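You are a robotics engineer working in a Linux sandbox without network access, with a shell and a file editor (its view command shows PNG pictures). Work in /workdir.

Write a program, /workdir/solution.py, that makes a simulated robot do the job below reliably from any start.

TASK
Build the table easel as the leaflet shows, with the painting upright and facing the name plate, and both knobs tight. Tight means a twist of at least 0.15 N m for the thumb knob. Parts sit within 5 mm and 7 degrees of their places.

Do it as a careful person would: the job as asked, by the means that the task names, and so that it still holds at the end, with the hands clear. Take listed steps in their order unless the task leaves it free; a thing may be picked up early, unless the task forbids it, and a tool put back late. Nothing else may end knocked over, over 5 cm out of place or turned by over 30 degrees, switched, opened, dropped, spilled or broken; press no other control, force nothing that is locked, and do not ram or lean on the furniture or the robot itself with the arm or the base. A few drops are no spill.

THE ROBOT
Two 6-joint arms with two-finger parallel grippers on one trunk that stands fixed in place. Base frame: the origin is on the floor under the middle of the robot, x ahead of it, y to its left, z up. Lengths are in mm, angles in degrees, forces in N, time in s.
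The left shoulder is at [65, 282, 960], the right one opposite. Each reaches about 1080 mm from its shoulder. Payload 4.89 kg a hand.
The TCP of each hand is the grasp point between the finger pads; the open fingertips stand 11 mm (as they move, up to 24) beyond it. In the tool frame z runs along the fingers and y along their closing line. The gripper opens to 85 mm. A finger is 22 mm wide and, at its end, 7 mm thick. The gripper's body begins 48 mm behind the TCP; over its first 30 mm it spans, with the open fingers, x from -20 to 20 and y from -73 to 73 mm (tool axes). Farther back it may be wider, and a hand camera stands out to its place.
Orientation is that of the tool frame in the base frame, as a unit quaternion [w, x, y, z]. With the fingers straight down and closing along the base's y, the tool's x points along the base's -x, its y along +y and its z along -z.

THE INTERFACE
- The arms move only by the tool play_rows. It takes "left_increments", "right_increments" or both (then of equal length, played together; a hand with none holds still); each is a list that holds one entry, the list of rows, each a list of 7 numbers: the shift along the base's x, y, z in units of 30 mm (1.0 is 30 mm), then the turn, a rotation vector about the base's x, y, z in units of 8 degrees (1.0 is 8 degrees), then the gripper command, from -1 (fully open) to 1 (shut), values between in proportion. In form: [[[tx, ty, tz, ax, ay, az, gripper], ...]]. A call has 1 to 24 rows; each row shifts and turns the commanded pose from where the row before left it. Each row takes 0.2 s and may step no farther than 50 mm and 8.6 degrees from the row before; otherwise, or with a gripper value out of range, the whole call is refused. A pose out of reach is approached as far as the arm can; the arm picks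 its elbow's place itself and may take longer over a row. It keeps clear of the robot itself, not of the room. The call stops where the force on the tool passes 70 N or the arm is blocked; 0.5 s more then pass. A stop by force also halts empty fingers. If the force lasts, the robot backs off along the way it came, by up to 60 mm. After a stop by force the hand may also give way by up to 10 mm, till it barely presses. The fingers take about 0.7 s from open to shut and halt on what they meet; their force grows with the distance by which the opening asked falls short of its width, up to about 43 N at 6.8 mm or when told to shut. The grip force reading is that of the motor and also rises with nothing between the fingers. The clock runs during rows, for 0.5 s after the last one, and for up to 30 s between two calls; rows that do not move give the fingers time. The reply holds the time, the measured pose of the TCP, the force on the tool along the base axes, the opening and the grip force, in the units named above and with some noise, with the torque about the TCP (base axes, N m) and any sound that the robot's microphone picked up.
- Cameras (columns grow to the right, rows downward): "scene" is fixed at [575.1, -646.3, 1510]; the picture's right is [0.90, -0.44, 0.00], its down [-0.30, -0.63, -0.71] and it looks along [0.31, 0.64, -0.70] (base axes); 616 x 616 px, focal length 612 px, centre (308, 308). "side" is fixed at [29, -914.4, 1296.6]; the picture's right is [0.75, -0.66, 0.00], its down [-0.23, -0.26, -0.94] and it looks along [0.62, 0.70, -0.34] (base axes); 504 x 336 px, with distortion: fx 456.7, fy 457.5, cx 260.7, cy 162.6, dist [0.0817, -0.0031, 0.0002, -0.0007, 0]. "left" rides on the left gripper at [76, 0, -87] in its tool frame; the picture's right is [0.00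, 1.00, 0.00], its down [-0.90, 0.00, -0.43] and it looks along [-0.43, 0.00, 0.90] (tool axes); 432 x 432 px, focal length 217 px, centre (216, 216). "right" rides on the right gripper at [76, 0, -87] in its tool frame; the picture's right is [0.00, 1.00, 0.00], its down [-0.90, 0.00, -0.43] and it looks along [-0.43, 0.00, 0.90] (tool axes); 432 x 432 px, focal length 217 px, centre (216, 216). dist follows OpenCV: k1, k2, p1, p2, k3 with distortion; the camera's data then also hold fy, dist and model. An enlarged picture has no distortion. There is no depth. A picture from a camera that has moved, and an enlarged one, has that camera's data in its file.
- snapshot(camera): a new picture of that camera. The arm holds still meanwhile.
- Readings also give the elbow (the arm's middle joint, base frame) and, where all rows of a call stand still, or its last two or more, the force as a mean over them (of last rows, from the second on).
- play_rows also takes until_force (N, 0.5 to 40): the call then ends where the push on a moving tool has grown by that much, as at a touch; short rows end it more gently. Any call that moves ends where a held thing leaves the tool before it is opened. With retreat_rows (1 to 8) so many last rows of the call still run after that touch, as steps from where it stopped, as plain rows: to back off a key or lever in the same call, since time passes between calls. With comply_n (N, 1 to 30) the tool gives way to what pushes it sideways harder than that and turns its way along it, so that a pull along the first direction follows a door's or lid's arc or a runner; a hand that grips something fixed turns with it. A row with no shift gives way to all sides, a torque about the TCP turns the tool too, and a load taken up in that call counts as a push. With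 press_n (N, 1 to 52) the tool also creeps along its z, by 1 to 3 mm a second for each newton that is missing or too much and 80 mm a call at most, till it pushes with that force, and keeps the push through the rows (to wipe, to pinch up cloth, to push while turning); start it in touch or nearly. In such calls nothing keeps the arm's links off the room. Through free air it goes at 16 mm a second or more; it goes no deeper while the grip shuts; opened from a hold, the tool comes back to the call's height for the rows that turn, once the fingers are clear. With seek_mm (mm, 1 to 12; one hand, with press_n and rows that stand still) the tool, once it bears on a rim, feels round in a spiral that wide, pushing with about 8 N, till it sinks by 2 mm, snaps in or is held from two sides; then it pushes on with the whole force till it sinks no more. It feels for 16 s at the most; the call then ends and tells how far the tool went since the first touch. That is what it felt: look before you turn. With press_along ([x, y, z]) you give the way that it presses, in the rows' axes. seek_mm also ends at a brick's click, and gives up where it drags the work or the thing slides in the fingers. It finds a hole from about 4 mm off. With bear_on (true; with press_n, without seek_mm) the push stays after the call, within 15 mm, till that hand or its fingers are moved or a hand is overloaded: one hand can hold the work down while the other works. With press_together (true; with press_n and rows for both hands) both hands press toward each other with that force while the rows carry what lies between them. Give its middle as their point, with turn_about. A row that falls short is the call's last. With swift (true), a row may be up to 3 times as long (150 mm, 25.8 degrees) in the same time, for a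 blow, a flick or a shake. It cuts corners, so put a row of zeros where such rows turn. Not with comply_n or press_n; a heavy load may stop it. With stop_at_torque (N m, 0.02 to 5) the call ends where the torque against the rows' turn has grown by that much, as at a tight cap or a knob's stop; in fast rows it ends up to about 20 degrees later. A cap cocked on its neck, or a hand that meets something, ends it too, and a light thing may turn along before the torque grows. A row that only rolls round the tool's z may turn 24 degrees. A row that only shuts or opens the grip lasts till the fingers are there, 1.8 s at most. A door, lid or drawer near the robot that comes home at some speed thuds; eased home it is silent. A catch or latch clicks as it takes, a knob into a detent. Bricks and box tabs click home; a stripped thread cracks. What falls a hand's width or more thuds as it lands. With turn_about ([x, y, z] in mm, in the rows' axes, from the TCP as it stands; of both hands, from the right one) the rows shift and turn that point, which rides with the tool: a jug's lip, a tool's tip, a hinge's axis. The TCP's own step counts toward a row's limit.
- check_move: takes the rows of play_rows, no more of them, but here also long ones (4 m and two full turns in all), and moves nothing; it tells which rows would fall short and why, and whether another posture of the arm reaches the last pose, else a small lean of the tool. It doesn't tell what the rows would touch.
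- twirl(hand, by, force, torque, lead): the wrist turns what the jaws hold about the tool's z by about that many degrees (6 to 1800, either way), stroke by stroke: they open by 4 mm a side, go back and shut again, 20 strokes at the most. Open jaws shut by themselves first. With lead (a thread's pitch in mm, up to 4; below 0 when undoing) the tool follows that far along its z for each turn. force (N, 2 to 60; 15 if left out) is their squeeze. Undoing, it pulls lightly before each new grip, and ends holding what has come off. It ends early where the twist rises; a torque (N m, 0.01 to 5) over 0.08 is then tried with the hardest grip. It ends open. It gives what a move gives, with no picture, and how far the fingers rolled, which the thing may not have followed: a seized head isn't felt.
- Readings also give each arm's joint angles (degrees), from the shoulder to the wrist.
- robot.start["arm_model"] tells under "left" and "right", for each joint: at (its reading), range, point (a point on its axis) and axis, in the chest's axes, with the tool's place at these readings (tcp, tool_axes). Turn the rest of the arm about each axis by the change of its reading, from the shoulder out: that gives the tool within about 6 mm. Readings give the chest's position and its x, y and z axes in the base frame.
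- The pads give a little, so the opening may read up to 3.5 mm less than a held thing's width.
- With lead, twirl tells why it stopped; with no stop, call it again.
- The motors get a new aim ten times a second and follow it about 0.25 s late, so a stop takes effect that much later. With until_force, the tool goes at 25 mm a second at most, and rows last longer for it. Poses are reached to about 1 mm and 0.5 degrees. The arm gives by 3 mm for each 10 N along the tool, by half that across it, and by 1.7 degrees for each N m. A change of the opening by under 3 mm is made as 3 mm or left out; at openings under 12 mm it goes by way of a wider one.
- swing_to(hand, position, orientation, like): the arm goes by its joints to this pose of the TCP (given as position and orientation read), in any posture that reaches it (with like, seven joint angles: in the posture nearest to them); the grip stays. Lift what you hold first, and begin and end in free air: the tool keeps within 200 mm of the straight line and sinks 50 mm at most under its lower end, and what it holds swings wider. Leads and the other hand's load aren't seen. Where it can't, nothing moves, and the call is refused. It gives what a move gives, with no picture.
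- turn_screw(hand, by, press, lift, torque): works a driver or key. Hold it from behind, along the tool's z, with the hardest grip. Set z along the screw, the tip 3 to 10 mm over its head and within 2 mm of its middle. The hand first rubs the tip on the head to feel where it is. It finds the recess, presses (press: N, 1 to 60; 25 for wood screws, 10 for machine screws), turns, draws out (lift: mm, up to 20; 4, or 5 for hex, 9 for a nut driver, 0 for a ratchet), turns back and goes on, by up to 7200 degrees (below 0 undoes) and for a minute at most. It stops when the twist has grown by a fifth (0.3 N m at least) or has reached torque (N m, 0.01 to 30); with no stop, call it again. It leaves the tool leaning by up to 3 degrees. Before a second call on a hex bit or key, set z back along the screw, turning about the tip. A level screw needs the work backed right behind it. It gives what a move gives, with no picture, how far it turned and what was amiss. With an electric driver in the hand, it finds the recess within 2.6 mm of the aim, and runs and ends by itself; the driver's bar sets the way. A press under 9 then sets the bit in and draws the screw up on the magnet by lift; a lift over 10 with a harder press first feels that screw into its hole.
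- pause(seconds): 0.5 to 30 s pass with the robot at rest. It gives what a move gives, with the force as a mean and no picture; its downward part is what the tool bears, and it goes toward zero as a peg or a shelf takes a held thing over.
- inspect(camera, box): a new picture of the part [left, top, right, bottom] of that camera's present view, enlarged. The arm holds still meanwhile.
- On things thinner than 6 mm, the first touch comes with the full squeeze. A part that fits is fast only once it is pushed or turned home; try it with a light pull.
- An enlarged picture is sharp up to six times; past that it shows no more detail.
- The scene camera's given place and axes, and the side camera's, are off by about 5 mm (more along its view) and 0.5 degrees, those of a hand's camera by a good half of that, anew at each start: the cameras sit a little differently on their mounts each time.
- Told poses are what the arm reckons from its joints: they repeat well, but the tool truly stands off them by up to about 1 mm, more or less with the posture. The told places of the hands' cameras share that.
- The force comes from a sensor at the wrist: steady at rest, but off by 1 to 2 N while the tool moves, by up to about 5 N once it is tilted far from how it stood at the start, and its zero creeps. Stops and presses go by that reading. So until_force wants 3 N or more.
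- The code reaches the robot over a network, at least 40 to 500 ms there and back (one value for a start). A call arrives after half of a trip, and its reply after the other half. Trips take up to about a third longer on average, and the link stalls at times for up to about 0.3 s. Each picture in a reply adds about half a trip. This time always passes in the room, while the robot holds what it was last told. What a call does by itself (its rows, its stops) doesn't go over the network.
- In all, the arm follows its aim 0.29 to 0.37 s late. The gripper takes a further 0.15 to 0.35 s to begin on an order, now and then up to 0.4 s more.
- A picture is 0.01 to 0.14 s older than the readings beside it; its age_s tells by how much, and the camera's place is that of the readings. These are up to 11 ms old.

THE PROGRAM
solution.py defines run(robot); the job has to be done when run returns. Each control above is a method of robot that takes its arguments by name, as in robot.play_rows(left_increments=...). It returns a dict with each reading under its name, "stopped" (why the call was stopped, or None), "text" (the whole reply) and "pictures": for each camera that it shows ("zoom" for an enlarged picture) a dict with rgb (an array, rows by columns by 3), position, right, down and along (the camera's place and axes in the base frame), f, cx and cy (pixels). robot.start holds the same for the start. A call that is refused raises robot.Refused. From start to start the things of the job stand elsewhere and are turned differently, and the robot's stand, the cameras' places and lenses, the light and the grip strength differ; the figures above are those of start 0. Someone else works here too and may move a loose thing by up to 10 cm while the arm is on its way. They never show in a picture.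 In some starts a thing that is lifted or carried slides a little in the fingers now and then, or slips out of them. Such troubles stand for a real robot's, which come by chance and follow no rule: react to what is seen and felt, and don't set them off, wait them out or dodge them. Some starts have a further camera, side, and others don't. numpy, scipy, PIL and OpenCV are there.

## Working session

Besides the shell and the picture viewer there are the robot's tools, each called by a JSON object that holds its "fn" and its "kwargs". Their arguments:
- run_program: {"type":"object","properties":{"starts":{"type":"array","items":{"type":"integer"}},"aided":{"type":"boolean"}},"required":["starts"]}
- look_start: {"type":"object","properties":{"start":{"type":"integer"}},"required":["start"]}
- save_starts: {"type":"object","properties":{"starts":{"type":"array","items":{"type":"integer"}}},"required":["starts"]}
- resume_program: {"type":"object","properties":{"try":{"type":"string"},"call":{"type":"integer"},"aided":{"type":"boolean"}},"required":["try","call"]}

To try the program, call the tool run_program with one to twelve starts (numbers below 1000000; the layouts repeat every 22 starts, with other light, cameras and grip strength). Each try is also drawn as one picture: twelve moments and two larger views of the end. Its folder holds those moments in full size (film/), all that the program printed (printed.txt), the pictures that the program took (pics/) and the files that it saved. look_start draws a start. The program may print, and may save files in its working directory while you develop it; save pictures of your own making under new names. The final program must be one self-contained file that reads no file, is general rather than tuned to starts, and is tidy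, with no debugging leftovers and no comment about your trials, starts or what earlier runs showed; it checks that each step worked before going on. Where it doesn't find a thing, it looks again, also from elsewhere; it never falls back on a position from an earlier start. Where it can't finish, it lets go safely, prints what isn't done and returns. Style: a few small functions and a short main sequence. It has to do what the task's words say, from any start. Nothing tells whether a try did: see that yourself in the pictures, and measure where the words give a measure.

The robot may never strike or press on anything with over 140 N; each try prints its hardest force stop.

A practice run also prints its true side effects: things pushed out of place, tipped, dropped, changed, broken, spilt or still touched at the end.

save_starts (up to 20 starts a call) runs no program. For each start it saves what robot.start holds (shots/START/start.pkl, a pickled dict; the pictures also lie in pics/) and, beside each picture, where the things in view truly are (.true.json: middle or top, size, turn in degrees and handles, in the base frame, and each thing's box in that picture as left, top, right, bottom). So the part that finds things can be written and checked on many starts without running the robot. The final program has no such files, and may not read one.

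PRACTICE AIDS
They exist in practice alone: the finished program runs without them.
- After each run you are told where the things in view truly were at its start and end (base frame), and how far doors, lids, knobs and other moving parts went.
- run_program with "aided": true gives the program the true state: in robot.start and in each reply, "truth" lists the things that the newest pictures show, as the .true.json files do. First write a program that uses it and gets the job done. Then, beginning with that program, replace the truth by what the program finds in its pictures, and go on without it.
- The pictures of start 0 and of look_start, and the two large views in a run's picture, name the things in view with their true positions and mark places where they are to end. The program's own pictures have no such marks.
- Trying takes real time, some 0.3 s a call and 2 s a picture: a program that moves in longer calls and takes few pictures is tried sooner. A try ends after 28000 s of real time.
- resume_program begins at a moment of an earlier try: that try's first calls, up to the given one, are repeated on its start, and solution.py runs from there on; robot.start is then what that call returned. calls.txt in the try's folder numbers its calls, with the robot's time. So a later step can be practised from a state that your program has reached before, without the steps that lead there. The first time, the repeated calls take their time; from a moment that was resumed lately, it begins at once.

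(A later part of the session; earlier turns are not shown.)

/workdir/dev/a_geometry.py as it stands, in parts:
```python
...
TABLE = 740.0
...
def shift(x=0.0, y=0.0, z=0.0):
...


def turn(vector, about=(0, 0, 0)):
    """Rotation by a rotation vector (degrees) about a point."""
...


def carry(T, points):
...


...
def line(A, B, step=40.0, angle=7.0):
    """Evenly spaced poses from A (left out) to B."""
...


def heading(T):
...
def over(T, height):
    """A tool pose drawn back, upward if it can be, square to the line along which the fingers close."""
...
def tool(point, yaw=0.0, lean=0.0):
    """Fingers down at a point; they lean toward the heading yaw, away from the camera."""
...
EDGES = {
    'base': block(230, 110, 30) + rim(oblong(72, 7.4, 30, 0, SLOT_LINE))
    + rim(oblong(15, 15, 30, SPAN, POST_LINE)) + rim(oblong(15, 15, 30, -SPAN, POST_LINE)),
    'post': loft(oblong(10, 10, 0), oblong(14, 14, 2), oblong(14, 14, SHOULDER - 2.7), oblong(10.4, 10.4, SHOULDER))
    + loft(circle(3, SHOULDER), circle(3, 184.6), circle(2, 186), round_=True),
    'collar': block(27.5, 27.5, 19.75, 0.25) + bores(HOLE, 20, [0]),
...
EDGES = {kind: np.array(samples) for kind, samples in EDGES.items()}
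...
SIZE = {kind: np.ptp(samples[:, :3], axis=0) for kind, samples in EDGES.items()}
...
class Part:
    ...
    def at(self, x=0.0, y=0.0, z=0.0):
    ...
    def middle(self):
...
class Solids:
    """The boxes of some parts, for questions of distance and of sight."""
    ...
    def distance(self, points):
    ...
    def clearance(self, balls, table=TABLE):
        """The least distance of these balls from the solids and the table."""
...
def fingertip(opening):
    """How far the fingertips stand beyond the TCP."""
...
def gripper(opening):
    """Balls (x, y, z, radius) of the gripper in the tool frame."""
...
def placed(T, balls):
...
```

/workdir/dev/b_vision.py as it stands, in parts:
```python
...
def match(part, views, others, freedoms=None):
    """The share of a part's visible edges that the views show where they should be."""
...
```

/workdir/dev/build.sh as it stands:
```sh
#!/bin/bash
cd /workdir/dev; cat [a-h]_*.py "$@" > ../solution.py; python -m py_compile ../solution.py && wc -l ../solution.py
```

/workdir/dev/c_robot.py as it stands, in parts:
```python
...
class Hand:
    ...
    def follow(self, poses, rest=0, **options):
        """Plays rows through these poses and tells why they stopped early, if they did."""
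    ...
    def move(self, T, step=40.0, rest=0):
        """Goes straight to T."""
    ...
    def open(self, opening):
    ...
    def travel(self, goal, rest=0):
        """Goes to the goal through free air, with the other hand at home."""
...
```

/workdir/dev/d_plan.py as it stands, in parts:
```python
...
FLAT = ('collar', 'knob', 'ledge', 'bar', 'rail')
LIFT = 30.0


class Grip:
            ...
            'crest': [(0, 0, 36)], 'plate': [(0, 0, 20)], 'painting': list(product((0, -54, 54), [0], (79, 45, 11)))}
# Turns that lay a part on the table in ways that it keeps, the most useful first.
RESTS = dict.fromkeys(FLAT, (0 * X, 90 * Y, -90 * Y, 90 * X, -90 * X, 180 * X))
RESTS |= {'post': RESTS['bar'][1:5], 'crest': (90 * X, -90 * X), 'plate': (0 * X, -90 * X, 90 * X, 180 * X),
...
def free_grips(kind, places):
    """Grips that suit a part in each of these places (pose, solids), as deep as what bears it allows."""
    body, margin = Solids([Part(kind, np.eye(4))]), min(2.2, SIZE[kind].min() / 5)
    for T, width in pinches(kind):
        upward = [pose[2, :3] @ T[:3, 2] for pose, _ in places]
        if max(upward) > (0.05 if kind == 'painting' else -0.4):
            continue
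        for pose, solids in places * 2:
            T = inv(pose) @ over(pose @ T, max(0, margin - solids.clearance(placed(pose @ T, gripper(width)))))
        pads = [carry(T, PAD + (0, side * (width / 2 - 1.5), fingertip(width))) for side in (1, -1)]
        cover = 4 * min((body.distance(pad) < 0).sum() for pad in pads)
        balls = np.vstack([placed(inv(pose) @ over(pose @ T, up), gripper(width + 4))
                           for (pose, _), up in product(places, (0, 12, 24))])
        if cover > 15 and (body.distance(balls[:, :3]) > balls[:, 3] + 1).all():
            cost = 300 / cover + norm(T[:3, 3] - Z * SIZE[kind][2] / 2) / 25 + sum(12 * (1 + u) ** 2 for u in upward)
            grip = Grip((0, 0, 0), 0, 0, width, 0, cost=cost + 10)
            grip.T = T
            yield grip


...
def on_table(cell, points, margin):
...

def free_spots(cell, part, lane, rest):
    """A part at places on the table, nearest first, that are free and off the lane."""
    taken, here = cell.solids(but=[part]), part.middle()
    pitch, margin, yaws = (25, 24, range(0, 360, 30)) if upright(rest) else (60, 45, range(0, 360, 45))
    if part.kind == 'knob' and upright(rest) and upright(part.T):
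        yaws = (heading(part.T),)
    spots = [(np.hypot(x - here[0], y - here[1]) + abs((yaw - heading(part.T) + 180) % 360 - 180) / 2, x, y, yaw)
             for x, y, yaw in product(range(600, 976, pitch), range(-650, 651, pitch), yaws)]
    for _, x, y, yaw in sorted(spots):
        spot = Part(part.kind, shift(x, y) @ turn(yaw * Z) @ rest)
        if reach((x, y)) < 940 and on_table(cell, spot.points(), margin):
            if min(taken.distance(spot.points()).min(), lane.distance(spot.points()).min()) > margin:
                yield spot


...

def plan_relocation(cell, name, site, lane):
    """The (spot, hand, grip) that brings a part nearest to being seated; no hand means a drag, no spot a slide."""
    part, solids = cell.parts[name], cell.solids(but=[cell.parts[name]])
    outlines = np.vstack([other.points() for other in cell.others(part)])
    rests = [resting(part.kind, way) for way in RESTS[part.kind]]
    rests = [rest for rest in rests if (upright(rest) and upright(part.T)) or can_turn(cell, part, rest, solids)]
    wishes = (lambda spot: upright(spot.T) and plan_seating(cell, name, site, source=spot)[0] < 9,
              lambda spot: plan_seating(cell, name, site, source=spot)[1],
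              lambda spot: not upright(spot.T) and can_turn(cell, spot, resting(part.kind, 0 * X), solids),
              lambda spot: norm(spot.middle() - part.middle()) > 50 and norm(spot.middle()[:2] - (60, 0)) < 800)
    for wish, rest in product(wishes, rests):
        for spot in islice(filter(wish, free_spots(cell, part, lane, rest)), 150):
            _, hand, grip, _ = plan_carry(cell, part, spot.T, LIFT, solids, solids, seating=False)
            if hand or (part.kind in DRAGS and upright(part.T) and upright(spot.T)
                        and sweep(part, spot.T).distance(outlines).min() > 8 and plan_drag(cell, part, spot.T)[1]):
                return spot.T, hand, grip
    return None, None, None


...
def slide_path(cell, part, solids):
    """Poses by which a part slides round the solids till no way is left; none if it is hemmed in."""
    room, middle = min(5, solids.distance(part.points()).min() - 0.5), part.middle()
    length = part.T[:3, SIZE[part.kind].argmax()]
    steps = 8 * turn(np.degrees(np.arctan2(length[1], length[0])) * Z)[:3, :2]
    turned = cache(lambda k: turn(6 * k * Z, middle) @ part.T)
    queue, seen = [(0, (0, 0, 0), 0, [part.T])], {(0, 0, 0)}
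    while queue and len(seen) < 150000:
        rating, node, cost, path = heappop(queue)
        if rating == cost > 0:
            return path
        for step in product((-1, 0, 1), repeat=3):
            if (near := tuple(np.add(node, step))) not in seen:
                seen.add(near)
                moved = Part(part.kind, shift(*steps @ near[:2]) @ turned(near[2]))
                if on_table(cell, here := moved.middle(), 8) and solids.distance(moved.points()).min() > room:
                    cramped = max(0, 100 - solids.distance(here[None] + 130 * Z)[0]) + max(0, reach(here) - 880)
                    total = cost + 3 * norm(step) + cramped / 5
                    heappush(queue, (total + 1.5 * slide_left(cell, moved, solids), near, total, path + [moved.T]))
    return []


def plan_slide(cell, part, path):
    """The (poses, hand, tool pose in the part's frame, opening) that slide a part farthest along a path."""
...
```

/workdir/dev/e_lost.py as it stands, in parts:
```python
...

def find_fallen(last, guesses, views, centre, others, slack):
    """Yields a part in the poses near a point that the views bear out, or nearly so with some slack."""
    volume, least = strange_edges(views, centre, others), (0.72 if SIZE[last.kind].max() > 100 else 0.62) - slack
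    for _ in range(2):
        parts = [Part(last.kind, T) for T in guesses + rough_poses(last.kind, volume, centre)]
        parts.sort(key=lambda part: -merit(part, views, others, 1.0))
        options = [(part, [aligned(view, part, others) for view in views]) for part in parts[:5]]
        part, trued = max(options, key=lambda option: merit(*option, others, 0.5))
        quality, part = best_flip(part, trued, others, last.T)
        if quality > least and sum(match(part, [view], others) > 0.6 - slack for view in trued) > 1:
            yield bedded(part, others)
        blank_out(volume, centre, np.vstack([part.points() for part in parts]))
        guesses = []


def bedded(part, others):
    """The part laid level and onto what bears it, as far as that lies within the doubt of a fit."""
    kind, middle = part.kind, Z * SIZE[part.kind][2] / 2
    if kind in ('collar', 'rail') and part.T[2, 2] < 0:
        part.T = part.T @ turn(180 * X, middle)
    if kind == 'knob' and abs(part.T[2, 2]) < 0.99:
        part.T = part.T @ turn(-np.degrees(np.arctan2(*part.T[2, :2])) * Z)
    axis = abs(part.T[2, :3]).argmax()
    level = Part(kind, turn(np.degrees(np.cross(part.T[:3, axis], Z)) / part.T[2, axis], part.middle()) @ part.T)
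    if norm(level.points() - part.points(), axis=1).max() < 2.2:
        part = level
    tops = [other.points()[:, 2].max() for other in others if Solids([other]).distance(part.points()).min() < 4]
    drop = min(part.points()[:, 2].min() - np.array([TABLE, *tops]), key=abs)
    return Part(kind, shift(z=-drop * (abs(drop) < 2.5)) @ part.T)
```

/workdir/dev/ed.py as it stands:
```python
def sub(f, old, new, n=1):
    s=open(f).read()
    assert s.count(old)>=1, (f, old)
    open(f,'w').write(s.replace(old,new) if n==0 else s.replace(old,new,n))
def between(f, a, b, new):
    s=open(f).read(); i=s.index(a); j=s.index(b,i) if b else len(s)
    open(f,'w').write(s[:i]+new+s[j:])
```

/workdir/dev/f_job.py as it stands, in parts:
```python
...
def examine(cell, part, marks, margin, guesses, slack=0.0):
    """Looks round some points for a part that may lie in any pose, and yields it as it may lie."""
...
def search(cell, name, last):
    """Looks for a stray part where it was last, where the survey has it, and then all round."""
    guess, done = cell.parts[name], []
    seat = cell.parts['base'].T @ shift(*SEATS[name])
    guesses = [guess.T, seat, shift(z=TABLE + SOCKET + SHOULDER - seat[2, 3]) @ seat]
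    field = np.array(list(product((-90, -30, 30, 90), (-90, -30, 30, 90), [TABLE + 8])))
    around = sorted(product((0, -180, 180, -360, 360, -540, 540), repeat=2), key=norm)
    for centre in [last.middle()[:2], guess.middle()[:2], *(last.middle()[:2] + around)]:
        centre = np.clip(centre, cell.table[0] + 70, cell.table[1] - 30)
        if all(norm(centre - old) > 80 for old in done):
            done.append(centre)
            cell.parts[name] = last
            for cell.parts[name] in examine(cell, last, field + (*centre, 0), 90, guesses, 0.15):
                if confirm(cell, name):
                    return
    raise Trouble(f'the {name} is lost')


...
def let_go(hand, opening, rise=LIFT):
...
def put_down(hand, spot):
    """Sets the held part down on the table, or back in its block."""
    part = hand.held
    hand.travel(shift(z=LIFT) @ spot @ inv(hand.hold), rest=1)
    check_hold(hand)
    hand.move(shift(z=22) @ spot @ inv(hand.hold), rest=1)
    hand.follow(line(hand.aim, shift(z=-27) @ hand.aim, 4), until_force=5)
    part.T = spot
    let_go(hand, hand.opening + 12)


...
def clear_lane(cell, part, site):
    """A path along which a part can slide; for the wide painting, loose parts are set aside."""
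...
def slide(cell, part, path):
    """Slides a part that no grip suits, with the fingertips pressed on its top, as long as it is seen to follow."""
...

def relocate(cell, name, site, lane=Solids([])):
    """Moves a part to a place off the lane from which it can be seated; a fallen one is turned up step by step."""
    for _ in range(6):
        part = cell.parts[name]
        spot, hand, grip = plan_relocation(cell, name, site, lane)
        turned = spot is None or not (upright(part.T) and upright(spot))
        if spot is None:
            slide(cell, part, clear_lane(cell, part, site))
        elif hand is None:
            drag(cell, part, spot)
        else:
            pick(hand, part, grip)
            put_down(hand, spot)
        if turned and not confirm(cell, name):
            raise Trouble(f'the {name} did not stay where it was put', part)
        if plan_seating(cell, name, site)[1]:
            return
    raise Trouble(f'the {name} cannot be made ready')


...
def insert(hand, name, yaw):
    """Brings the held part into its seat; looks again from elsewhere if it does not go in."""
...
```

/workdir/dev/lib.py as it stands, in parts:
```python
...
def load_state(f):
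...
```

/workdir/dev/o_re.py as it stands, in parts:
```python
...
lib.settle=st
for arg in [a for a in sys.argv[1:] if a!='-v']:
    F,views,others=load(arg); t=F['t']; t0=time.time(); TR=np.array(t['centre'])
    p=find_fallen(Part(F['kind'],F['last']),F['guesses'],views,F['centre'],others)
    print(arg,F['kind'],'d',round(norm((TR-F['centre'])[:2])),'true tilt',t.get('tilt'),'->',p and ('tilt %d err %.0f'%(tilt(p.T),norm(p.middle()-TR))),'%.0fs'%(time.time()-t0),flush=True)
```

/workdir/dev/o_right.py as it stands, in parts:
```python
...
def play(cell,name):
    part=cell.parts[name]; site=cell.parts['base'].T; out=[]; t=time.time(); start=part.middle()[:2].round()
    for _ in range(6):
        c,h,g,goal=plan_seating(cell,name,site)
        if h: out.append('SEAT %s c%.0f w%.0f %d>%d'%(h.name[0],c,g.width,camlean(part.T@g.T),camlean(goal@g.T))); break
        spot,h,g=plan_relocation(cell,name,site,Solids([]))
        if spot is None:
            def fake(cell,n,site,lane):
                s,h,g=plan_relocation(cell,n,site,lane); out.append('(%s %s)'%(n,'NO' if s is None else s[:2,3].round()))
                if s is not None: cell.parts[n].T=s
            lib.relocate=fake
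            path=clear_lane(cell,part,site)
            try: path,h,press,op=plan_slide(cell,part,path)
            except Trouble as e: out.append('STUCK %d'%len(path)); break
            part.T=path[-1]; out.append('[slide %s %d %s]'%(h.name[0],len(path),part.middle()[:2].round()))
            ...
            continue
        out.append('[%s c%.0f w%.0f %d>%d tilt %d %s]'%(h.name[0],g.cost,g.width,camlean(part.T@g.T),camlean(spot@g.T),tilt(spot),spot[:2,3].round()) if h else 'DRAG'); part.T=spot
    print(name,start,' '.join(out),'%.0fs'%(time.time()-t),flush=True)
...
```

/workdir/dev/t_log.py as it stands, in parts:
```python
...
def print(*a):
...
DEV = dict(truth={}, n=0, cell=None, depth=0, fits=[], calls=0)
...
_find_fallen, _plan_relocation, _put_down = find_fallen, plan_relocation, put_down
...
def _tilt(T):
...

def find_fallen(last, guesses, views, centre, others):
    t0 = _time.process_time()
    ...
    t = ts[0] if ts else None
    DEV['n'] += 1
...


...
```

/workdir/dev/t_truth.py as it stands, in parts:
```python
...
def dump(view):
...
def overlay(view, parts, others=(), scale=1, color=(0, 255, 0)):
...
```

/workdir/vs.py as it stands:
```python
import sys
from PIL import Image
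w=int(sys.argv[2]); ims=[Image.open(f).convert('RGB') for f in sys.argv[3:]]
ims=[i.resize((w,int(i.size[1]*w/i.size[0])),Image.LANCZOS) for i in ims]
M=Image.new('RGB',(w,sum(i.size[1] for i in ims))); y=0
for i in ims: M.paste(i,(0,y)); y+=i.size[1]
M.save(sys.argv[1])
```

```bash
cd /workdir/dev; cat > /tmp/e5.py <<'EOF'
import sys; sys.path.insert(0,'/workdir/dev')
from ed import *
f='t_log.py'
between(f,'def find_fallen(','def plan_relocation(','''def find_fallen(last, guesses, views, centre, others, slack):
    t0 = _time.process_time()
    ts = [t for t in DEV['truth'].values() if NAMES.get(t['name']) == last.kind and all(norm(o.middle() - t['centre']) > 8 for o in others if o.kind == last.kind)]
    t = ts[0] if ts else None
    gen = _find_fallen(last, guesses, views, centre, others, slack)
    while True:
        part = next(gen, None)
        DEV['n'] += 1
        print('  find#%d [%d] %s %s at' % (DEV['n'], DEV['calls'], 'far' if slack else 'near', last.kind), centre[:2].round(), '->', part and 'tilt %d q %.2f err %s' % (_tilt(part.T), match(part, views, others), t and (part.middle() - t['centre']).round(1)),
              'true', t and (t['centre'], t.get('tilt'), t['foot_top_z'][0]), 'cpu %.0f' % (_time.process_time() - t0))
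        cv2.imwrite('f%03d_find.jpg' % DEV['n'], np.hstack([overlay(v, [part] if part else [], others) for v in views])[:, :, ::-1])
        DEV['finds'].append(dict(n=DEV['n'], kind=last.kind, last=last.T, guesses=guesses, views=[dump(v) for v in views], centre=centre, others=[(o.kind, o.T) for o in others], t=t, found=part and part.T, slack=slack))
        pickle.dump(DEV['finds'], open('finds.pkl', 'wb'))
        if part is None:
            return
        yield part


_plan_shove = plan_shove


def plan_shove(cell, part):
    t0 = _time.process_time()
    r = _plan_shove(cell, part)
    print('  shove', part.kind, r and (r[0].name, r[1][:3, 3].round(), r[2].round()), 'cpu %.0f' % (_time.process_time() - t0))
    return r


''')
f='f_job.py'
sub(f,'''            for cell.parts[name] in examine(cell, last, field + (*centre, 0), 90, guesses, 0.15):
''','''            for part in examine(cell, last, field + (*centre, 0), 90, guesses, 0.15):
                cell.parts[name] = part
''')
sub(f,'''def relocate(cell, name, site, lane=Solids([])):''','''def shove(part, hand, start, push):
    """Pushes a leaning part off what it leans on."""
    hand.asked = hand.opening = NUDGER
    hand.travel(shift(z=LIFT) @ start, rest=2)
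    hand.follow(line(hand.aim, start, 5), until_force=8)
    hand.follow(line(hand.aim, shift(*push) @ start, 5), until_force=20)
    part.T = shift(*(hand.aim - start)[:2, 3]) @ part.T
    hand.move(shift(z=LIFT) @ hand.aim, 10)


def relocate(cell, name, site, lane=Solids([])):''')
sub(f,'''        if spot is None:
            slide(cell, part, clear_lane(cell, part, site))
''','''        if spot is None and abs(part.T[2, :3]).max() < 0.99 and (plan := plan_shove(cell, part)):
            shove(part, *plan)
        elif spot is None:
            slide(cell, part, clear_lane(cell, part, site))
''')
sub(f,'''    for _ in range(6):
        part = cell.parts[name]
        spot, hand''','''    for _ in range(8):
        part = cell.parts[name]
        spot, hand''')
sub(f,'''    part.T = spot
    let_go(hand, hand.opening + 12)''','''    let_go(hand, hand.opening + 10)
    part.T = spot''')
f='d_plan.py'
sub(f,'''# Turns that lay a part on the table in ways that it keeps, the most useful first.
RESTS = dict.fromkeys(FLAT, (0 * X, 90 * Y, -90 * Y, 90 * X, -90 * X, 180 * X))''',
'''# Turns that lay a part on the table in ways that it keeps, the most useful first, or on an edge to sink flat from.
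RESTS = dict.fromkeys(FLAT, (0 * X, 90 * Y, -90 * Y, 90 * X, -90 * X, 180 * X, 50 * X, -50 * X))''')
sub(f,'''            T = inv(pose) @ over(pose @ T, max(0, margin - solids.clearance(placed(pose @ T, gripper(width)))))
''','''            room = solids.clearance(placed(pose @ T, np.r_[gripper(width), gripper(width + 8)]))
            T = inv(pose) @ over(pose @ T, max(0, margin - room))
''')
sub(f,'''def free_spots(''','''def sunk_flat(part):
    """A part as it comes to lie after it is let go."""
    flat = shift(*part.middle()[:2], TABLE) @ turn(heading(part.T) * Z)
    return Part(part.kind, flat) if 0.2 < part.T[2, 2] < 0.9 else part


def free_spots(''')
sub(f,'''        for spot in islice(filter(wish, free_spots(cell, part, lane, rest)), 150):
''','''        for spot in islice((spot for spot in free_spots(cell, part, lane, rest) if wish(sunk_flat(spot))), 150):
''')
sub(f,'''LIFT = 30.0
''','''LIFT = 30.0
NUDGER = 24.0                            # the opening with which the fingertips push a part along
''')
open(f,'a').write('''

def plan_shove(cell, part):
    """The (hand, tool pose, push) that send a leaning part the shortest way onto the bare table; None if none do."""
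    solids, everything, points, options = cell.solids(but=[part]), cell.solids(), part.points(), []
    flat, room = points * (1, 1, 0) + (TABLE + 3) * Z, min(0, solids.distance(points).min()) - 1.5
    for yaw in range(0, 360, 15):
        way, across = turn(yaw * Z)[:3, :2].T
        free = takewhile(lambda d: solids.distance(points + d * way).min() > room
                         and on_table(cell, part.middle() + d * way, 25), range(0, 260, 10))
        length = next((d for d in free if solids.distance(flat + d * way).min() > 5), None)
        if length is not None:
            back = min(points[abs((points - part.middle()) @ across) < 12], key=lambda point: point @ way)
            options.append((length + 30, yaw, way, back))
    for length, yaw, way, back in sorted(options, key=lambda option: option[:2]):
        for height, lean, hand, flip in product(np.arange(TABLE + 3, back[2], 1.5), (0, 25, -25), cell.hands, (0, 180)):
            start = tool((*(back - 22 * way)[:2], height + abs(lean) / 8), yaw + flip, lean) @ shift(z=-fingertip(NUDGER))
            if hand.room(start, everything, NUDGER) > 2 and all(
                    hand.room(shift(*d * way) @ start, solids, NUDGER) > 2 for d in range(10, length + 1, 10)):
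                return hand, start, length * way
    return None
''')
f='o_re.py'
sub(f,"p=find_fallen(Part(F['kind'],F['last']),F['guesses'],views,F['centre'],others)","p=next(find_fallen(Part(F['kind'],F['last']),F['guesses'],views,F['centre'],others,F.get('slack',0.15 if '-f' in sys.argv else 0)),None)")
sub(f,"if a!='-v'","if a[0]!='-'")
f='o_right.py'
sub(f,'''        if spot is None:
''','''        if spot is None and abs(part.T[2,:3]).max()<0.99 and (plan:=plan_shove(cell,part)):
            out.append('[shove %s %s by %s]'%(plan[0].name[0],plan[1][:3,3].round(),plan[2].round()))
            part.T=shift(*plan[2])@part.T
            axis=abs(part.T[2,:3]).argmax(); part.T=turn(np.degrees(np.cross(part.T[:3,axis],Z))/part.T[2,axis],part.middle())@part.T
            part.T=shift(z=TABLE-part.points()[:,2].min())@part.T
            continue
        if spot is None:
''')
sub(f,"if h else 'DRAG'); part.T=spot","if h else 'DRAG'); part.T=sunk_flat(Part(part.kind,spot)).T")
EOF
python /tmp/e5.py; ls ../runs/026_start118/state_re* ../runs/026_start122/state_re*; (python o_right.py 1 026_start118:painting:reloc56 026_start116:bar 026_start116:rail 026_start116:ledge > /tmp/a.txt 2>&1 & python o_re.py -f 026_start115:69 026_start115:99 026_start122:72 026_start122:86 026_start124:50 026_start119:56 026_start120:93 > /tmp/b.txt 2>&1; wait); cat /tmp/a.txt /tmp/b.txt
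```

```text
../runs/026_start118/state_reloc1.pkl
../runs/026_start118/state_reloc104.pkl
../runs/026_start118/state_reloc107.pkl
../runs/026_start118/state_reloc110.pkl
../runs/026_start118/state_reloc115.pkl
../runs/026_start118/state_reloc120.pkl
../runs/026_start118/state_reloc36.pkl
../runs/026_start118/state_reloc40.pkl
../runs/026_start118/state_reloc56.pkl
../runs/026_start118/state_reloc59.pkl
../runs/026_start118/state_reloc65.pkl
../runs/026_start118/state_reloc68.pkl
../runs/026_start118/state_reloc71.pkl
../runs/026_start118/state_reloc74.pkl
../runs/026_start118/state_reloc77.pkl
../runs/026_start118/state_reloc83.pkl
../runs/026_start118/state_reloc86.pkl
../runs/026_start118/state_reloc89.pkl
../runs/026_start118/state_reloc92.pkl
../runs/026_start118/state_reloc95.pkl
../runs/026_start118/state_reloc98.pkl
../runs/026_start122/state_reloc1.pkl
../runs/026_start122/state_reloc63.pkl
../runs/026_start122/state_reloc80.pkl
../runs/026_start122/state_reloc87.pkl
../runs/026_start122/state_reloc94.pkl
../runs/026_start122/state_reloc99.pkl
painting [774. -48.] (rail [ 625. -350.]) (knob 2 [900. -75.]) [slide r 29 [ 714. -250.]] SEAT r c18 w6 65>15 5s
bar [785. 390.] [l c12 w16 0>40 tilt 50 [784. 366.]] SEAT l c0 w28 0>0 1s
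bar [733. 233.] [l c12 w16 0>-40 tilt 50 [726. 310.]] SEAT l c1 w28 0>0 1s
bar [780. 110.] [l c15 w28 -45>45 tilt 90 [714. 196.]] [l c15 w28 -45>45 tilt 0 [725. 250.]] SEAT l c0 w28 0>0 2s
bar [757. 348.] [l c14 w28 45>-45 tilt 90 [774. 364.]] [l c15 w28 -45>45 tilt 0 [775. 375.]] SEAT l c0 w28 0>0 2s
bar [759. 176.] [l c12 w28 -20>0 tilt 0 [750. 225.]] SEAT l c0 w28 0>0 0s
bar [808. 119.] [l c12 w28 20>0 tilt 0 [775. 225.]] SEAT l c0 w28 0>0 1s
rail [ 765. -287.] [r c15 w12 30>48 tilt 50 [ 785. -290.]] SEAT r c1 w26 0>-1 1s
rail [ 663. -313.] [r c12 w12 0>40 tilt 50 [ 715. -350.]] SEAT r c1 w26 0>-1 1s
rail [ 834. -206.] [r c17 w26 -30>60 tilt 90 [ 840. -176.]] [r c16 w26 -45>45 tilt 0 [ 850. -175.]] SEAT r c0 w26 0>-1 2s
rail [ 741. -284.] [r c16 w26 45>-45 tilt 90 [ 724. -286.]] [r c16 w26 45>-45 tilt 0 [ 725. -300.]] SEAT r c1 w26 0>-1 2s
rail [ 724. -232.] [r c12 w26 20>0 tilt 0 [ 725. -275.]] SEAT r c1 w26 0>-1 0s
rail [ 744. -316.] [r c12 w26 -20>0 tilt 0 [ 750. -325.]] SEAT r c0 w26 0>-1 0s
ledge [672. 206.] [r c12 w18 0>-40 tilt 50 [ 773. -470.]] SEAT r c3 w42 0>0 2s
ledge [697. 238.] [r c12 w18 15>42 tilt 50 [ 773. -470.]] SEAT r c3 w42 0>0 2s
ledge [700. 213.] [l c14 w42 -45>45 tilt 90 [711. 370.]] [l c14 w42 -45>45 tilt 0 [725. 375.]] SEAT l c2 w42 0>0 2s
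ledge [700. 266.] [l c15 w42 45>-45 tilt 90 [729. 370.]] [l c14 w42 45>-45 tilt 0 [725. 375.]] SEAT l c2 w42 0>0 2s
ledge [763. 255.] [l c12 w42 20>0 tilt 0 [675. 250.]] SEAT l c3 w42 0>0 1s
ledge [702. 304.] [l c12 w42 -20>0 tilt 0 [700. 325.]] SEAT l c3 w42 0>0 1s
026_start115:69 knob d 81 true tilt 90 -> tilt 0 err 3 13s
026_start115:99 crest d 74 true tilt 65 -> tilt 90 err 8 11s
026_start122:72 rail d 292 true tilt 90 -> None 43s
026_start122:86 rail d 131 true tilt 90 -> tilt 14 err 770 21s
026_start124:50 ledge d 198 true tilt 37 -> tilt 70 err 239 21s
026_start119:56 painting d 349 true tilt 90 -> tilt 21 err 458 42s
026_start120:93 crest d 268 true tilt 91 -> tilt 87 err 330 9s
```

```bash
cd /workdir/dev; cat > /tmp/d1.py <<'EOF'
import sys; sys.path.insert(0,'/workdir/dev')
from lib import *
cell=load_state('/workdir/runs/026_start118/state_reloc56.pkl'); part=cell.parts['painting']
solids, everything, points, options = cell.solids(but=[part]), cell.solids(), part.points(), []
for n,p in cell.parts.items(): print(n,p.at().round(),round(heading(p.T)),Solids([p]).distance(points).min().round(1))
flat, room = points * (1, 1, 0) + (TABLE + 3) * Z, min(0, solids.distance(points).min()) - 1.5
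for yaw in range(0, 360, 15):
    way, across = turn(yaw * Z)[:3, :2].T
    free = list(takewhile(lambda d: solids.distance(points + d * way).min() > room and on_table(cell, part.middle() + d * way, 25), range(0, 260, 10)))
    length = next((d for d in free if solids.distance(flat + d * way).min() > 5), None)
    back = min(points[abs((points - part.middle()) @ across) < 12], key=lambda point: point @ way)
    print(yaw,free[-1],length,back.round())
EOF
python /tmp/d1.py; cd ..; python vs.py /tmp/m.png 1300 runs/026_start118/f055_find.jpg runs/026_start118/f056_find.jpg
```

```text
leaflet [1100. -335.  740.] 15 163.2
base [703. -21. 740.] -116 1.4
ledge [709. -23. 790.] -116 10.2
bar [702. 332. 740.] 87 202.1
rail [ 668. -347.  740.] 63 140.5
post block [893. 331. 740.] 113 249.7
post 1 [ 671. -103.  747.] -116 30.8
post 2 [747.  56. 746.] -116 23.5
crest [893. 331. 757.] 113 308.6
panel block [ 865. -223.  740.] -96 35.2
painting [811. -66. 743.] -115 -0.0
plate [ 830. -220.  748.] -96 76.1
collar 1 [ 671. -103.  771.] -116 21.3
collar 2 [747.  56. 770.] -116 14.7
knob 1 [ 644. -202.  740.] -2 119.5
knob 2 [861. -46. 740.] -1 22.7
0 30 None [725. -55. 780.]
15 40 None [717. -72. 780.]
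30 50 None [709. -88. 780.]
45 90 None [720. -95. 780.]
60 250 180 [ 735. -101.  772.]
75 10 None [ 765. -116.  749.]
90 0 None [ 784. -124.  745.]
105 0 None [ 784. -124.  745.]
120 0 None [ 796. -100.  745.]
135 0 None [804. -83. 745.]
150 0 None [807. -75. 746.]
165 0 None [819. -51. 746.]
180 0 None [823. -43. 746.]
195 0 None [831. -26. 746.]
210 0 None [839.  -7. 746.]
225 0 None [831.  -3. 750.]
240 30 None [817.   4. 758.]
255 250 None [787.  18. 768.]
270 90 70 [765.  28. 780.]
285 60 None [765.  28. 780.]
300 30 None [752.   2. 780.]
315 30 None [748.  -6. 780.]
330 30 None [740. -23. 780.]
345 40 None [728. -47. 780.]
```

View /tmp/m.png

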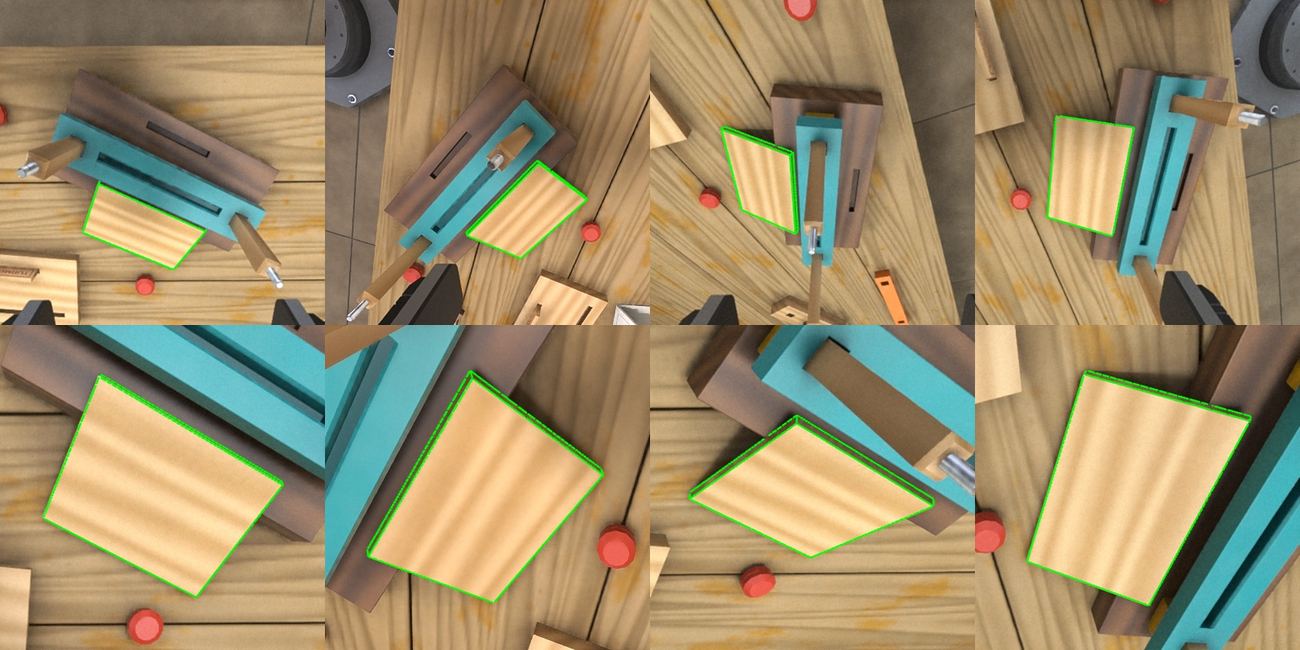

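```bash
cd /workdir; sed -n '/fit#63/,/find#65/p' runs/026_start118/log.txt | cut -c1-220; grep -n -E "^ *(33[5-9]|340)" runs/026_start118/calls.txt | cut -c1-330; echo; sed -n '/slide painting/,/find#/p' runs/026_start125/log.txt | cut -c1-200 | head -20; python - <<'EOF'
import sys; sys.path.insert(0,'/workdir/dev')
from lib import *
cell=load_state('/workdir/runs/026_start118/state_reloc65.pkl'); part=cell.parts['painting']
path=slide_path(cell,part,cell.solids(but=[part]))
p,h,press,op=plan_slide(cell,part,path); print(len(p),op,press,part.T@press)
EOF
```

```text
    fit#63 [335] t=763 locate painting q=0.99 moved [-0.27  1.    0.36] [-0.02 -0.14 -0.08] err [ 0.78  1.77 -0.11] yaw -115.4/-115.0 z[740.0, 785.0]
      [336] off aim [-0.08 -0.13  0.33] [-0.36  0.11  0.33] rest 1 {} F [-2.4, 0.6, 1.2]
      [337] stop: stopped in row 5 (right hand): the force on the tool changed by as muc F [-1.9, 0.2, 1.5] M [-0.16, -0.3, -0.05] op 80.9
      [338] off aim [  0.68  -0.17 -15.22] [-0.46  0.14 -0.02] rest 1 {'press_n': 10, 'press_along': [0, 0, -1]} F [-2.7, 1.2, 4.7]
    fit#64 [339] t=770 slide painting q=0.54 moved [-11.07  22.54   1.37] [-1.15  0.83 19.04] err [  7.33 -17.88   2.23] yaw -102.3/-115.0 z[740.0, 785.0]
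      [340] off aim [  0.18  -0.37 -16.52] [-0.35  0.11 -0.04] rest 2 {} F [-2.6, 0.7, 1.0]
      [346] off aim [-0.97 -0.54 -1.12] [ 0.09 -0.25  0.24] rest 2 {} F [0.6, 0.8, 1.1]
      [347] off aim [ 0.33 -0.14  0.28] [-0.44 -0.11 -0.22] rest 2 {} F [0.5, 0.4, 0.9]
  find#65 [351] painting at [780. -66.] -> tilt 64 q 0.77 err [1.2 0.3 0.5] true ([773.0, -49.0, 762.0], 64, 740.0) cpu 22
335:335 762.9 s inspect
336:336 764.4 s play_rows
337:337 766.5 s play_rows
338:338 769.7 s play_rows
339:339 769.8 s inspect
340:340 772.2 s play_rows

  slide painting right 5 steps [ 901. -232.  752.] -> [ 888. -202.  752.] turn [ -0.   0. -18.] cpu 0
      [187] off aim [-0.06 -0.63 -0.24] [0.14 0.15 0.43] rest 2 {} F [-0.1, -0.1, -0.1]
    fit#41 [188] t=374 locate painting q=0.94 moved [1.46 0.42 0.51] [-0.02  0.35 -0.06] err [ 1.05 -0.62  0.3 ] yaw -81.3/-81.0 z[740.0, 764.0]
      [189] off aim [-0.32 -0.97 -0.47] [0.25 0.03 0.35] rest 1 {} F [0.0, -0.2, 0.0]
      [190] stop: stopped in row 5 (right hand): the force on the tool changed by as muc F [0.0, 0.0, 1.8] M [-0.05, -0.06, 0.03] op 80.3
      [190] off aim [-0.02 -0.87  0.  ] [ 0.27 -0.08  0.47] rest 0 {'until_force': 5} F [0.0, 0.0, 1.8]
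      [191] off aim [  0.26  -0.92 -10.57] [ 0.15 -0.48  0.18] rest 1 {'press_n': 10, 'press_along': [0, 0, -1]} F [0.9, -0.9, 7.1]
    fit#42 [192] t=382 slide painting q=0.57 moved [  3.34 -12.51  -0.57] [0.59 2.24 6.63] err [-2.38 11.11  6.69] yaw -92.4/-86.0 z[740.0, 746.0]
      [193] stop: stopped in row 3 (right hand): the held thing left the tool; the comma F [-0.2, 0.0, -0.1] M [-0.03, -0.04, 0.0] op 80.3
Trying again: the right hand stopped in row 3 (right hand): the held thing left the tool; the commanded pose is now the measured one.
   TILTED {'name': 'panel painting', 'centre': [894.0, -220.0, 743.0], 'size': [130.0, 6.0, 90.0], 'yaw': -86.0, 'tilt': 90, 'foot_top_z': [740.0, 746.0]}
== state lost43 call 198 t 390.9
  stock [(np.float64(183.2), 'painting'), (np.float64(1.8), 'collar 1'), (np.float64(1.7), 'knob 2'), (np.float64(1.5), 'post 2')] 16 table [ 577.5  -700.   1016.76  560.  ]
  find#44 [222] painting at [ 892. -209.] -> tilt 90 q 0.84 err [0.2 0.4 0. ] true ([894.0, -220.0, 743.0], 90, 740.0) cpu 17
  slide painting right 39 steps [ 894. -220.  743.] -> [ 590. -224.  743.] turn [  0.   0. 174.] cpu 0
    fit#52 [264] t=561 locate painting q=1.00 moved [-1.01  0.45  0.32] [-0.11 -0.11 -0.  ] err [-0.72  0.91  0.4 ] yaw -86.1/-86.0 z[740.0, 746.0]
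      [266] stop: stopped in row 5 (right hand): the force on the tool changed by as muc F [0.5, 0.2, 1.3] M [-0.03, 0.05, 0.01] op 55.8
      [267] off aim [ 3.12  0.43 -0.2 ] [ 0.16 -0.63 -0.55] rest 1 {'press_n': 10, 'press_along': [0, 0, -1]} F [4.2, -0.7, 9.9]
    fit#53 [268] t=568 slide painting q=0.99 moved [5.19 4.55 0.75] [-0.04  0.   -6.18] err [-0.5   0.41  0.74] yaw -68.3/-68.0 z[740.0, 746.0]
      [269] off aim [2.81 0.26 0.74] [ 0.53 -0.53 -0.36] rest 1 {'press_n': 10, 'press_along': [0, 0, -1]} F [3.2, 0.5, 10.7]
27 80 [[-0.   -1.    0.   -0.  ]
 [-0.    0.   -1.   15.99]
 [ 1.   -0.   -0.   45.  ]
 [ 0.    0.    0.    1.  ]] [[ -0.81   0.43  -0.39 780.46]
 [  0.38   0.9    0.19 -51.75]
 [  0.44   0.    -0.9  776.91]
 [  0.     0.     0.     1.  ]]
```

```bash
cd /workdir/dev; cat > /tmp/e6.py <<'EOF'
import sys; sys.path.insert(0,'/workdir/dev')
from ed import *
f='d_plan.py'
sub(f,'''NUDGER = 24.0                            # the opening with which the fingertips push a part along
''','')
between(f,'def plan_shove(',None,'''def plan_shove(cell, part):
    """The (hand, tool pose, push) by which shut fingers send a leaning part onto the bare table; None if none do."""
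    solids, everything, points, options = cell.solids(but=[part]), cell.solids(), part.points(), []
    flat, room = points * (1, 1, 0) + (TABLE + 3) * Z, min(0, solids.distance(points).min()) - 1.5
    for yaw in range(0, 360, 10):
        way, across = turn(yaw * Z)[:3, :2].T
        free = takewhile(lambda d: solids.distance(points + d * way).min() > room
                         and on_table(cell, part.middle() + d * way, 25), range(0, 260, 10))
        length = next((d for d in free if solids.distance(flat + d * way).min() > 3), None)
        if length is not None:
            behind = points[(points - part.middle()) @ way < 0]
            back = behind[np.argsort(abs((behind - part.middle()) @ across))[:4]]
            square = abs(way @ part.T[:3, :3]).max() / norm(part.T[:2, :3], axis=0)[abs(way @ part.T[:3, :3]).argmax()]
            options.append((length + 600 * (1 - square), yaw, length + 25, way, back.mean(0)))
    for _, yaw, length, way, back in sorted(options):
        for height, lean, twirl, hand in product(np.arange(TABLE + 3, back[2] - 1, 3), (0, 20, -20), (90, 270, 0, 180), cell.hands):
            start = tool((*(back - 20 * way)[:2], height + abs(lean) / 8), yaw + twirl, lean) @ shift(z=-fingertip(0))
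            if hand.room(start, everything, 0) > 2 and all(
                    hand.room(shift(*d * way) @ start, solids, 0) > 2 for d in range(length, 0, -10)):
                return hand, start, length * way
    return None
''')
sub(f,'''    turned = cache(lambda k: turn(6 * k * Z, middle) @ part.T)
''','''    turned = cache(lambda k: turn(6 * k * Z, middle) @ part.T)
    top = part.T[:3, abs(part.T[2, :3]).argmax()]
    downhill = steps.T @ top / top[2]
''')
sub(f,'''total = cost + 3 * norm(step) + cramped / 5
''','''total = cost + 3 * norm(step) + cramped / 5 + 15 * max(0, downhill @ step[:2] - 2)
''')
sub('f_job.py','hand.asked = hand.opening = NUDGER','hand.asked = hand.opening = 0.0')
EOF
python /tmp/e6.py; cat > o_sh.py <<'EOF'
from lib import *
import sys
from o_right import play
rng=np.random.default_rng(int(sys.argv[1]))
for run in sys.argv[2:]:
  for rep in range(6):
    cell=load_state(f'../runs/{run}/state_ledge.pkl'); part=cell.parts['painting']
    while True:
        sup=cell.parts[rng.choice(['base','base','panel block'])]; lx,ly,h=SIZE[sup.kind]
        side=rng.integers(4); half,other=((ly/2,lx/2),(lx/2,ly/2))[side%2]
        L,spin=((90,0),(130,90))[rng.integers(2)]; slope=rng.uniform(np.degrees(np.arcsin(h/L))+1,55)
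        face=turn(180*Z*rng.integers(2))
        # painting upright on its lower edge, leaned toward +y
        T=shift(z=L/2)@turn(spin*Y)@face@shift(z=-45)
        T=turn(-(90-slope)*X)@shift(y=-3)@T
        T=sup.T@turn(90*side*Z)@shift(rng.uniform(-other,other),-half-h/np.tan(np.radians(slope))-0.2)@T
        part.T=T
        if cell.solids(but=[part]).distance(carry(T,EDGES['painting'][:,:3])).min()>-1 and on_table(cell,part.points(),0): break
    print(run,sup.kind,side,L,'slope %.0f'%slope,end=' '); play(cell,'painting')
EOF
python o_right.py 1 026_start118:painting:reloc56; (python o_sh.py 1 026_start118 026_start119 026_start125 > /tmp/a.txt 2>&1 & python o_sh.py 2 026_start117 026_start123 026_start114 > /tmp/b.txt 2>&1; wait); cat /tmp/a.txt /tmp/b.txt | cut -c1-260
```

```text
painting [774. -48.] [shove l [ 733. -113.  790.] by [103. 178.   0.]] [slide l 2 [869. 133.]] (bar [700. 375.]) [slide l 34 [590. 159.]] SEAT r c25 w6 90>0 7s
Still running in the background as job /tmp/bash_jobs.1000/4215b5d0763e (pid 9373).
```

```bash
cat /tmp/a.txt /tmp/b.txt | cut -c1-260; top -bn1 | head -12
```

```text
026_start118 base 1 130 slope 48 painting [ 650. -107.] [l c35 w6 -42>90 tilt 0 [750. 125.]] SEAT l c2 w6 0>0 30s
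026_start118 panel block 1 90 slope 25 painting [ 851. -306.] [shove r [ 862. -246.  786.] by [-13. -74.   0.]] (rail [ 675. -275.]) [slide r 30 [ 594. -483.]] [r c26 w6 90>30 tilt 0 [ 625. -475.]] SEAT r c1 w6 0>0 5s
026_start118 base 3 130 slope 50 painting [749.  69.] SEAT l c22 w6 79>-15 0s
026_start118 base 1 130 slope 41 painting [ 680. -124.] [l c20 w6 -51>75 tilt 0 [750. 125.]] SEAT l c2 w6 0>0 39s
026_start118 panel block 1 130 slope 41 painting [ 818. -277.] [r c15 w6 51>15 tilt 90 [ 840. -365.]] SEAT r c16 w6 -60>30 89s
026_start118 panel block 2 90 slope 42 painting [ 908. -228.] SEAT r c15 w6 -49>0 1s
026_start119 base 0 90 slope 28 painting [855. -62.] [shove r [801.   4. 777.] by [ 80. -96.   0.]] [slide r 30 [840.  59.]] (bar [725. 375.]) [slide l 33 [591. 186.]] SEAT l c25 w6 -90>15 7s
026_start119 panel block 2 90 slope 25 painting [ 893. -212.] [shove r [ 832. -211.  786.] by [75.  0.  0.]] (rail [ 625. -225.]) [slide r 70 [ 590. -445.]] SEAT r c26 w6 -90>-30 4s
026_start119 panel block 2 130 slope 53 painting [ 875. -276.] [r c17 w6 -56>45 tilt 0 [ 900. -375.]] SEAT r c1 w6 0>0 1s
026_start119 panel block 1 130 slope 15 painting [ 874. -351.] [shove r [ 874. -268.  786.] by [ -0. -95.   0.]] (rail [ 625. -250.]) [slide r 36 [ 594. -465.]] SEAT r c33 w6 -90>-45 4s
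026_start119 base 1 130 slope 40 painting [669.  35.] SEAT r c25 w6 80>-15 0s
026_start119 panel block 0 90 slope 45 painting [ 797. -240.] [shove r [ 849. -242.  810.] by [-75.   0.   0.]] SEAT r c12 w6 -12>0 389s
026_start125 panel block 2 130 slope 27 painting [ 882. -395.] [shove r [ 902. -333.  789.] by [ -56. -155.    0.]] [slide r 2 [ 818. -547.]] [slide r 23 [ 593. -639.]] SEAT r c26 w6 90>-15 6s
026_start125 base 0 90 slope 54 painting [664. -83.] [shove l [666. -45. 838.] by [-11. -64.   0.]] SEAT l c11 w6 -6>0 3s
026_start125 base 0 130 slope 55 painting [660. -70.] [l c17 w6 -45>60 tilt 0 [ 675. -150.]] SEAT l c0 w6 0>0 2s
026_start125 base 0 90 slope 26 painting [ 710. -116.] [shove r [802. -92. 799.] by [-70. -26.   0.]] [slide l 4 [ 661. -162.]] [slide r 16 [ 588. -165.]] SEAT l c25 w6 -90>15 9s
026_start117 panel block 1 130 slope 28 painting [ 919. -258.] [shove r [ 951. -187.  799.] by [ -58. -100.    0.]] [slide r 2 [ 858. -365.]] (knob 2 [ 625. -300.]) [slide r 26 [ 589. -454.]] [l c27 w6 -90>45 tilt 0 [ 625. -450.]] SEAT r c1 w6 0>0 7s
026_start117 base 1 130 slope 51 painting [847. -43.] [l c18 w6 -48>60 tilt 0 [900.   0.]] SEAT l c5 w6 15>15 1s
026_start117 panel block 1 130 slope 31 painting [ 925. -259.] [shove r [ 957. -190.  805.] by [ -58. -100.    0.]] [slide r 2 [ 864. -366.]] (knob 2 [ 625. -300.]) [slide r 27 [ 589. -452.]] [l c27 w6 -90>45 tilt 0 [ 625. -450.]] SEAT r c1 w6 0>0 6s
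026_start117 base 0 130 slope 43 painting [742.  38.] [shove l [806.  60. 837.] by [-89. -32.   0.]] [r c29 w6 80>-75 tilt 0 [650.   0.]] SEAT l c1 w6 0>0 3s
026_start117 panel block 2 90 slope 30 painting [ 954. -263.] SEAT r c20 w6 -61>0 1s
026_start117 base 0 130 slope 18 painting [701.  25.] [shove l [735. -34. 793.] by [-87. 103.   0.]] [r c26 w6 -90>45 tilt 0 [625. 125.]] SEAT l c1 w6 0>0 4s
026_start123 panel block 3 90 slope 39 painting [ 788. -225.] SEAT r c15 w6 51>0 1s
026_start123 base 3 130 slope 42 painting [716.  91.] [r c18 w6 61>-45 tilt 0 [650.  25.]] SEAT r c1 w6 0>0 2s
026_start123 base 0 130 slope 54 painting [723.  -5.] [l c14 w6 -38>-15 tilt 90 [752. 222.]] SEAT r c16 w6 60>-30 92s
026_start123 panel block 2 130 slope 16 painting [ 884. -322.] [shove r [ 807. -354.  786.] by [89. 32.  0.]] (knob 1 [ 625. -275.]) [slide r 57 [ 590. -381.]] SEAT r c28 w6 -90>-30 5s
026_start123 panel block 1 130 slope 37 painting [ 811. -358.] [r c19 w6 -59>60 tilt 0 [ 750. -400.]] SEAT r c1 w6 0>0 1s
026_start123 panel block 3 90 slope 15 painting [ 808. -181.] (rail [625.   0.]) [slide r 15 [ 689. -180.]] (rail [625.  50.]) [slide l 21 [ 587. -167.]] SEAT l c25 w6 90>0 6s
026_start114 panel block 0 90 slope 39 painting [ 787. -138.] SEAT l c23 w6 57>30 1s
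026_start114 base 1 130 slope 48 painting [664. 162.] SEAT r c26 w6 79>-15 0s
026_start114 base 3 130 slope 50 painting [705. -37.] [l c18 w6 -48>60 tilt 0 [800.  50.]] SEAT l c1 w6 0>0 1s
026_start114 base 0 90 slope 37 painting [734. 144.] [l c17 w6 59>30 tilt 0 [775. 150.]] SEAT l c1 w6 0>0 2s
026_start114 base 0 90 slope 53 painting [745.  12.] [shove l [707.   5. 838.] by [64. 11.  0.]] SEAT l c12 w6 -6>0 3s
026_start114 panel block 1 130 slope 38 painting [ 882. -177.] [l c19 w6 -58>60 tilt 0 [875. -25.]] SEAT l c2 w6 15>15 6s
top - 19:34:16 up 10:16,  0 users,  load average: 1.20, 1.13, 1.15
Tasks: 84 total, 2 running, 82 sleep, 0 d-sleep, 0 stopped, 0 zombie
%Cpu(s): 51.2 us,  0.0 sy,  0.0 ni, 48.8 id,  0.0 wa,  0.0 hi,  0.0 si,  0.0 st 
MiB Mem :   3984.7 total,   3219.7 free,    427.0 used,    582.8 buff/cache     
MiB Swap:      0.0 total,      0.0 free,      0.0 used.   3557.8 avail Mem 

  PID USER      PR  NI    VIRT    RES    SHR S  %CPU  %MEM     TIME+ COMMAND
 9382 agent     20   0  516220 123188  47352 R  98.9   3.0   9:57.92 python3.13
    1 root      10 -10   67640  14640  10076 S   0.0   0.4   2:44.85 process_a+
    2 root      20   0       0      0      0 S   0.0   0.0   0:00.01 kthreadd
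    3 root      20   0       0      0      0 S   0.0   0.0   0:00.00 pool_work+
    4 root       0 -20       0      0      0 I   0.0   0.0   0:00.00 kworker/R+
```

```bash
kill -INT 9382; sleep 2; tail -25 /tmp/a.txt | cut -c1-160 | grep -v "^026"
```

```text
bash: kill: (9382) - No such process
```

```bash
tail -2 /tmp/a.txt | cut -c1-260; cd /workdir/dev; cat > /tmp/d2.py <<'EOF'
import sys; sys.path.insert(0,'/workdir/dev')
from lib import *
import cProfile,pstats
from o_right import play
cell=load_state('../runs/026_start118/state_ledge.pkl'); part=cell.parts['painting']
sup=cell.parts['panel block']; lx,ly,h=SIZE[sup.kind]; side=1; half,other=lx/2,ly/2; L,spin=130,90; slope=41
T=shift(z=L/2)@turn(spin*Y)@shift(z=-45); T=turn(-(90-slope)*X)@shift(y=-3)@T
part.T=sup.T@turn(90*side*Z)@shift(-30,-half-h/np.tan(np.radians(slope))-0.2)@T
cProfile.run("play(cell,'painting')",'/tmp/prof'); pstats.Stats('/tmp/prof').sort_stats('cumtime').print_stats(14)
EOF
timeout 500 python /tmp/d2.py | cut -c1-150 | grep -v "^$"
```

```text
026_start125 base 0 90 slope 27 painting [ 717. -114.] [shove l [640. -69. 798.] by [ 91. -53.   0.]] [slide r 3 [ 805. -183.]] [slide r 2 [ 797. -181.]] [slide r 2 [ 789. -180.]] [slide r 2 [ 781. -179.]] [slide r 2 [ 774. -177.]] 12s
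026_start125 base 0 130 slope 18 painting [ 729. -127.] [shove r [ 798. -124.  793.] by [-133.  -23.    0.]] [l c26 w6 -90>45 tilt 90 [ 628. -138.]] SEAT r c16 w6 -60>30 6s
painting [ 829. -279.] [r c15 w6 51>15 tilt 90 [ 840. -365.]] SEAT r c18 w6 60>-30 111s
Sat Dec 26 19:36:26 2026    /tmp/prof
         37610973 function calls (37610831 primitive calls) in 110.685 seconds
   Ordered by: cumulative time
   List reduced from 182 to 14 due to restriction <14>
   ncalls  tottime  percall  cumtime  percall filename:lineno(function)
        1    0.000    0.000  110.688  110.688 {built-in method builtins.exec}
        1    0.000    0.000  110.688  110.688 <string>:1(<module>)
        1    0.000    0.000  110.688  110.688 /workdir/dev/o_right.py:5(play)
        1    0.006    0.006  109.822  109.822 /workdir/dev/d_plan.py:261(plan_relocation)
      604    0.140    0.000  108.971    0.180 /workdir/dev/d_plan.py:131(plan_carry)
     9240    3.805    0.000  103.377    0.011 /workdir/dev/d_plan.py:100(free_grips)
   256963   10.261    0.000   77.046    0.000 /workdir/dev/a_geometry.py:218(distance)
   160597    1.116    0.000   74.118    0.000 /workdir/dev/a_geometry.py:222(clearance)
  1050395   54.665    0.000   54.665    0.000 {method 'reduce' of 'numpy.ufunc' objects}
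   256963    0.145    0.000   38.447    0.000 {method 'max' of 'numpy.ndarray' objects}
   256963    9.012    0.000    9.111    0.000 /workdir/dev/a_geometry.py:215(local)
   392089    0.588    0.000    8.029    0.000 /workdir/dev/a_geometry.py:299(placed)
```

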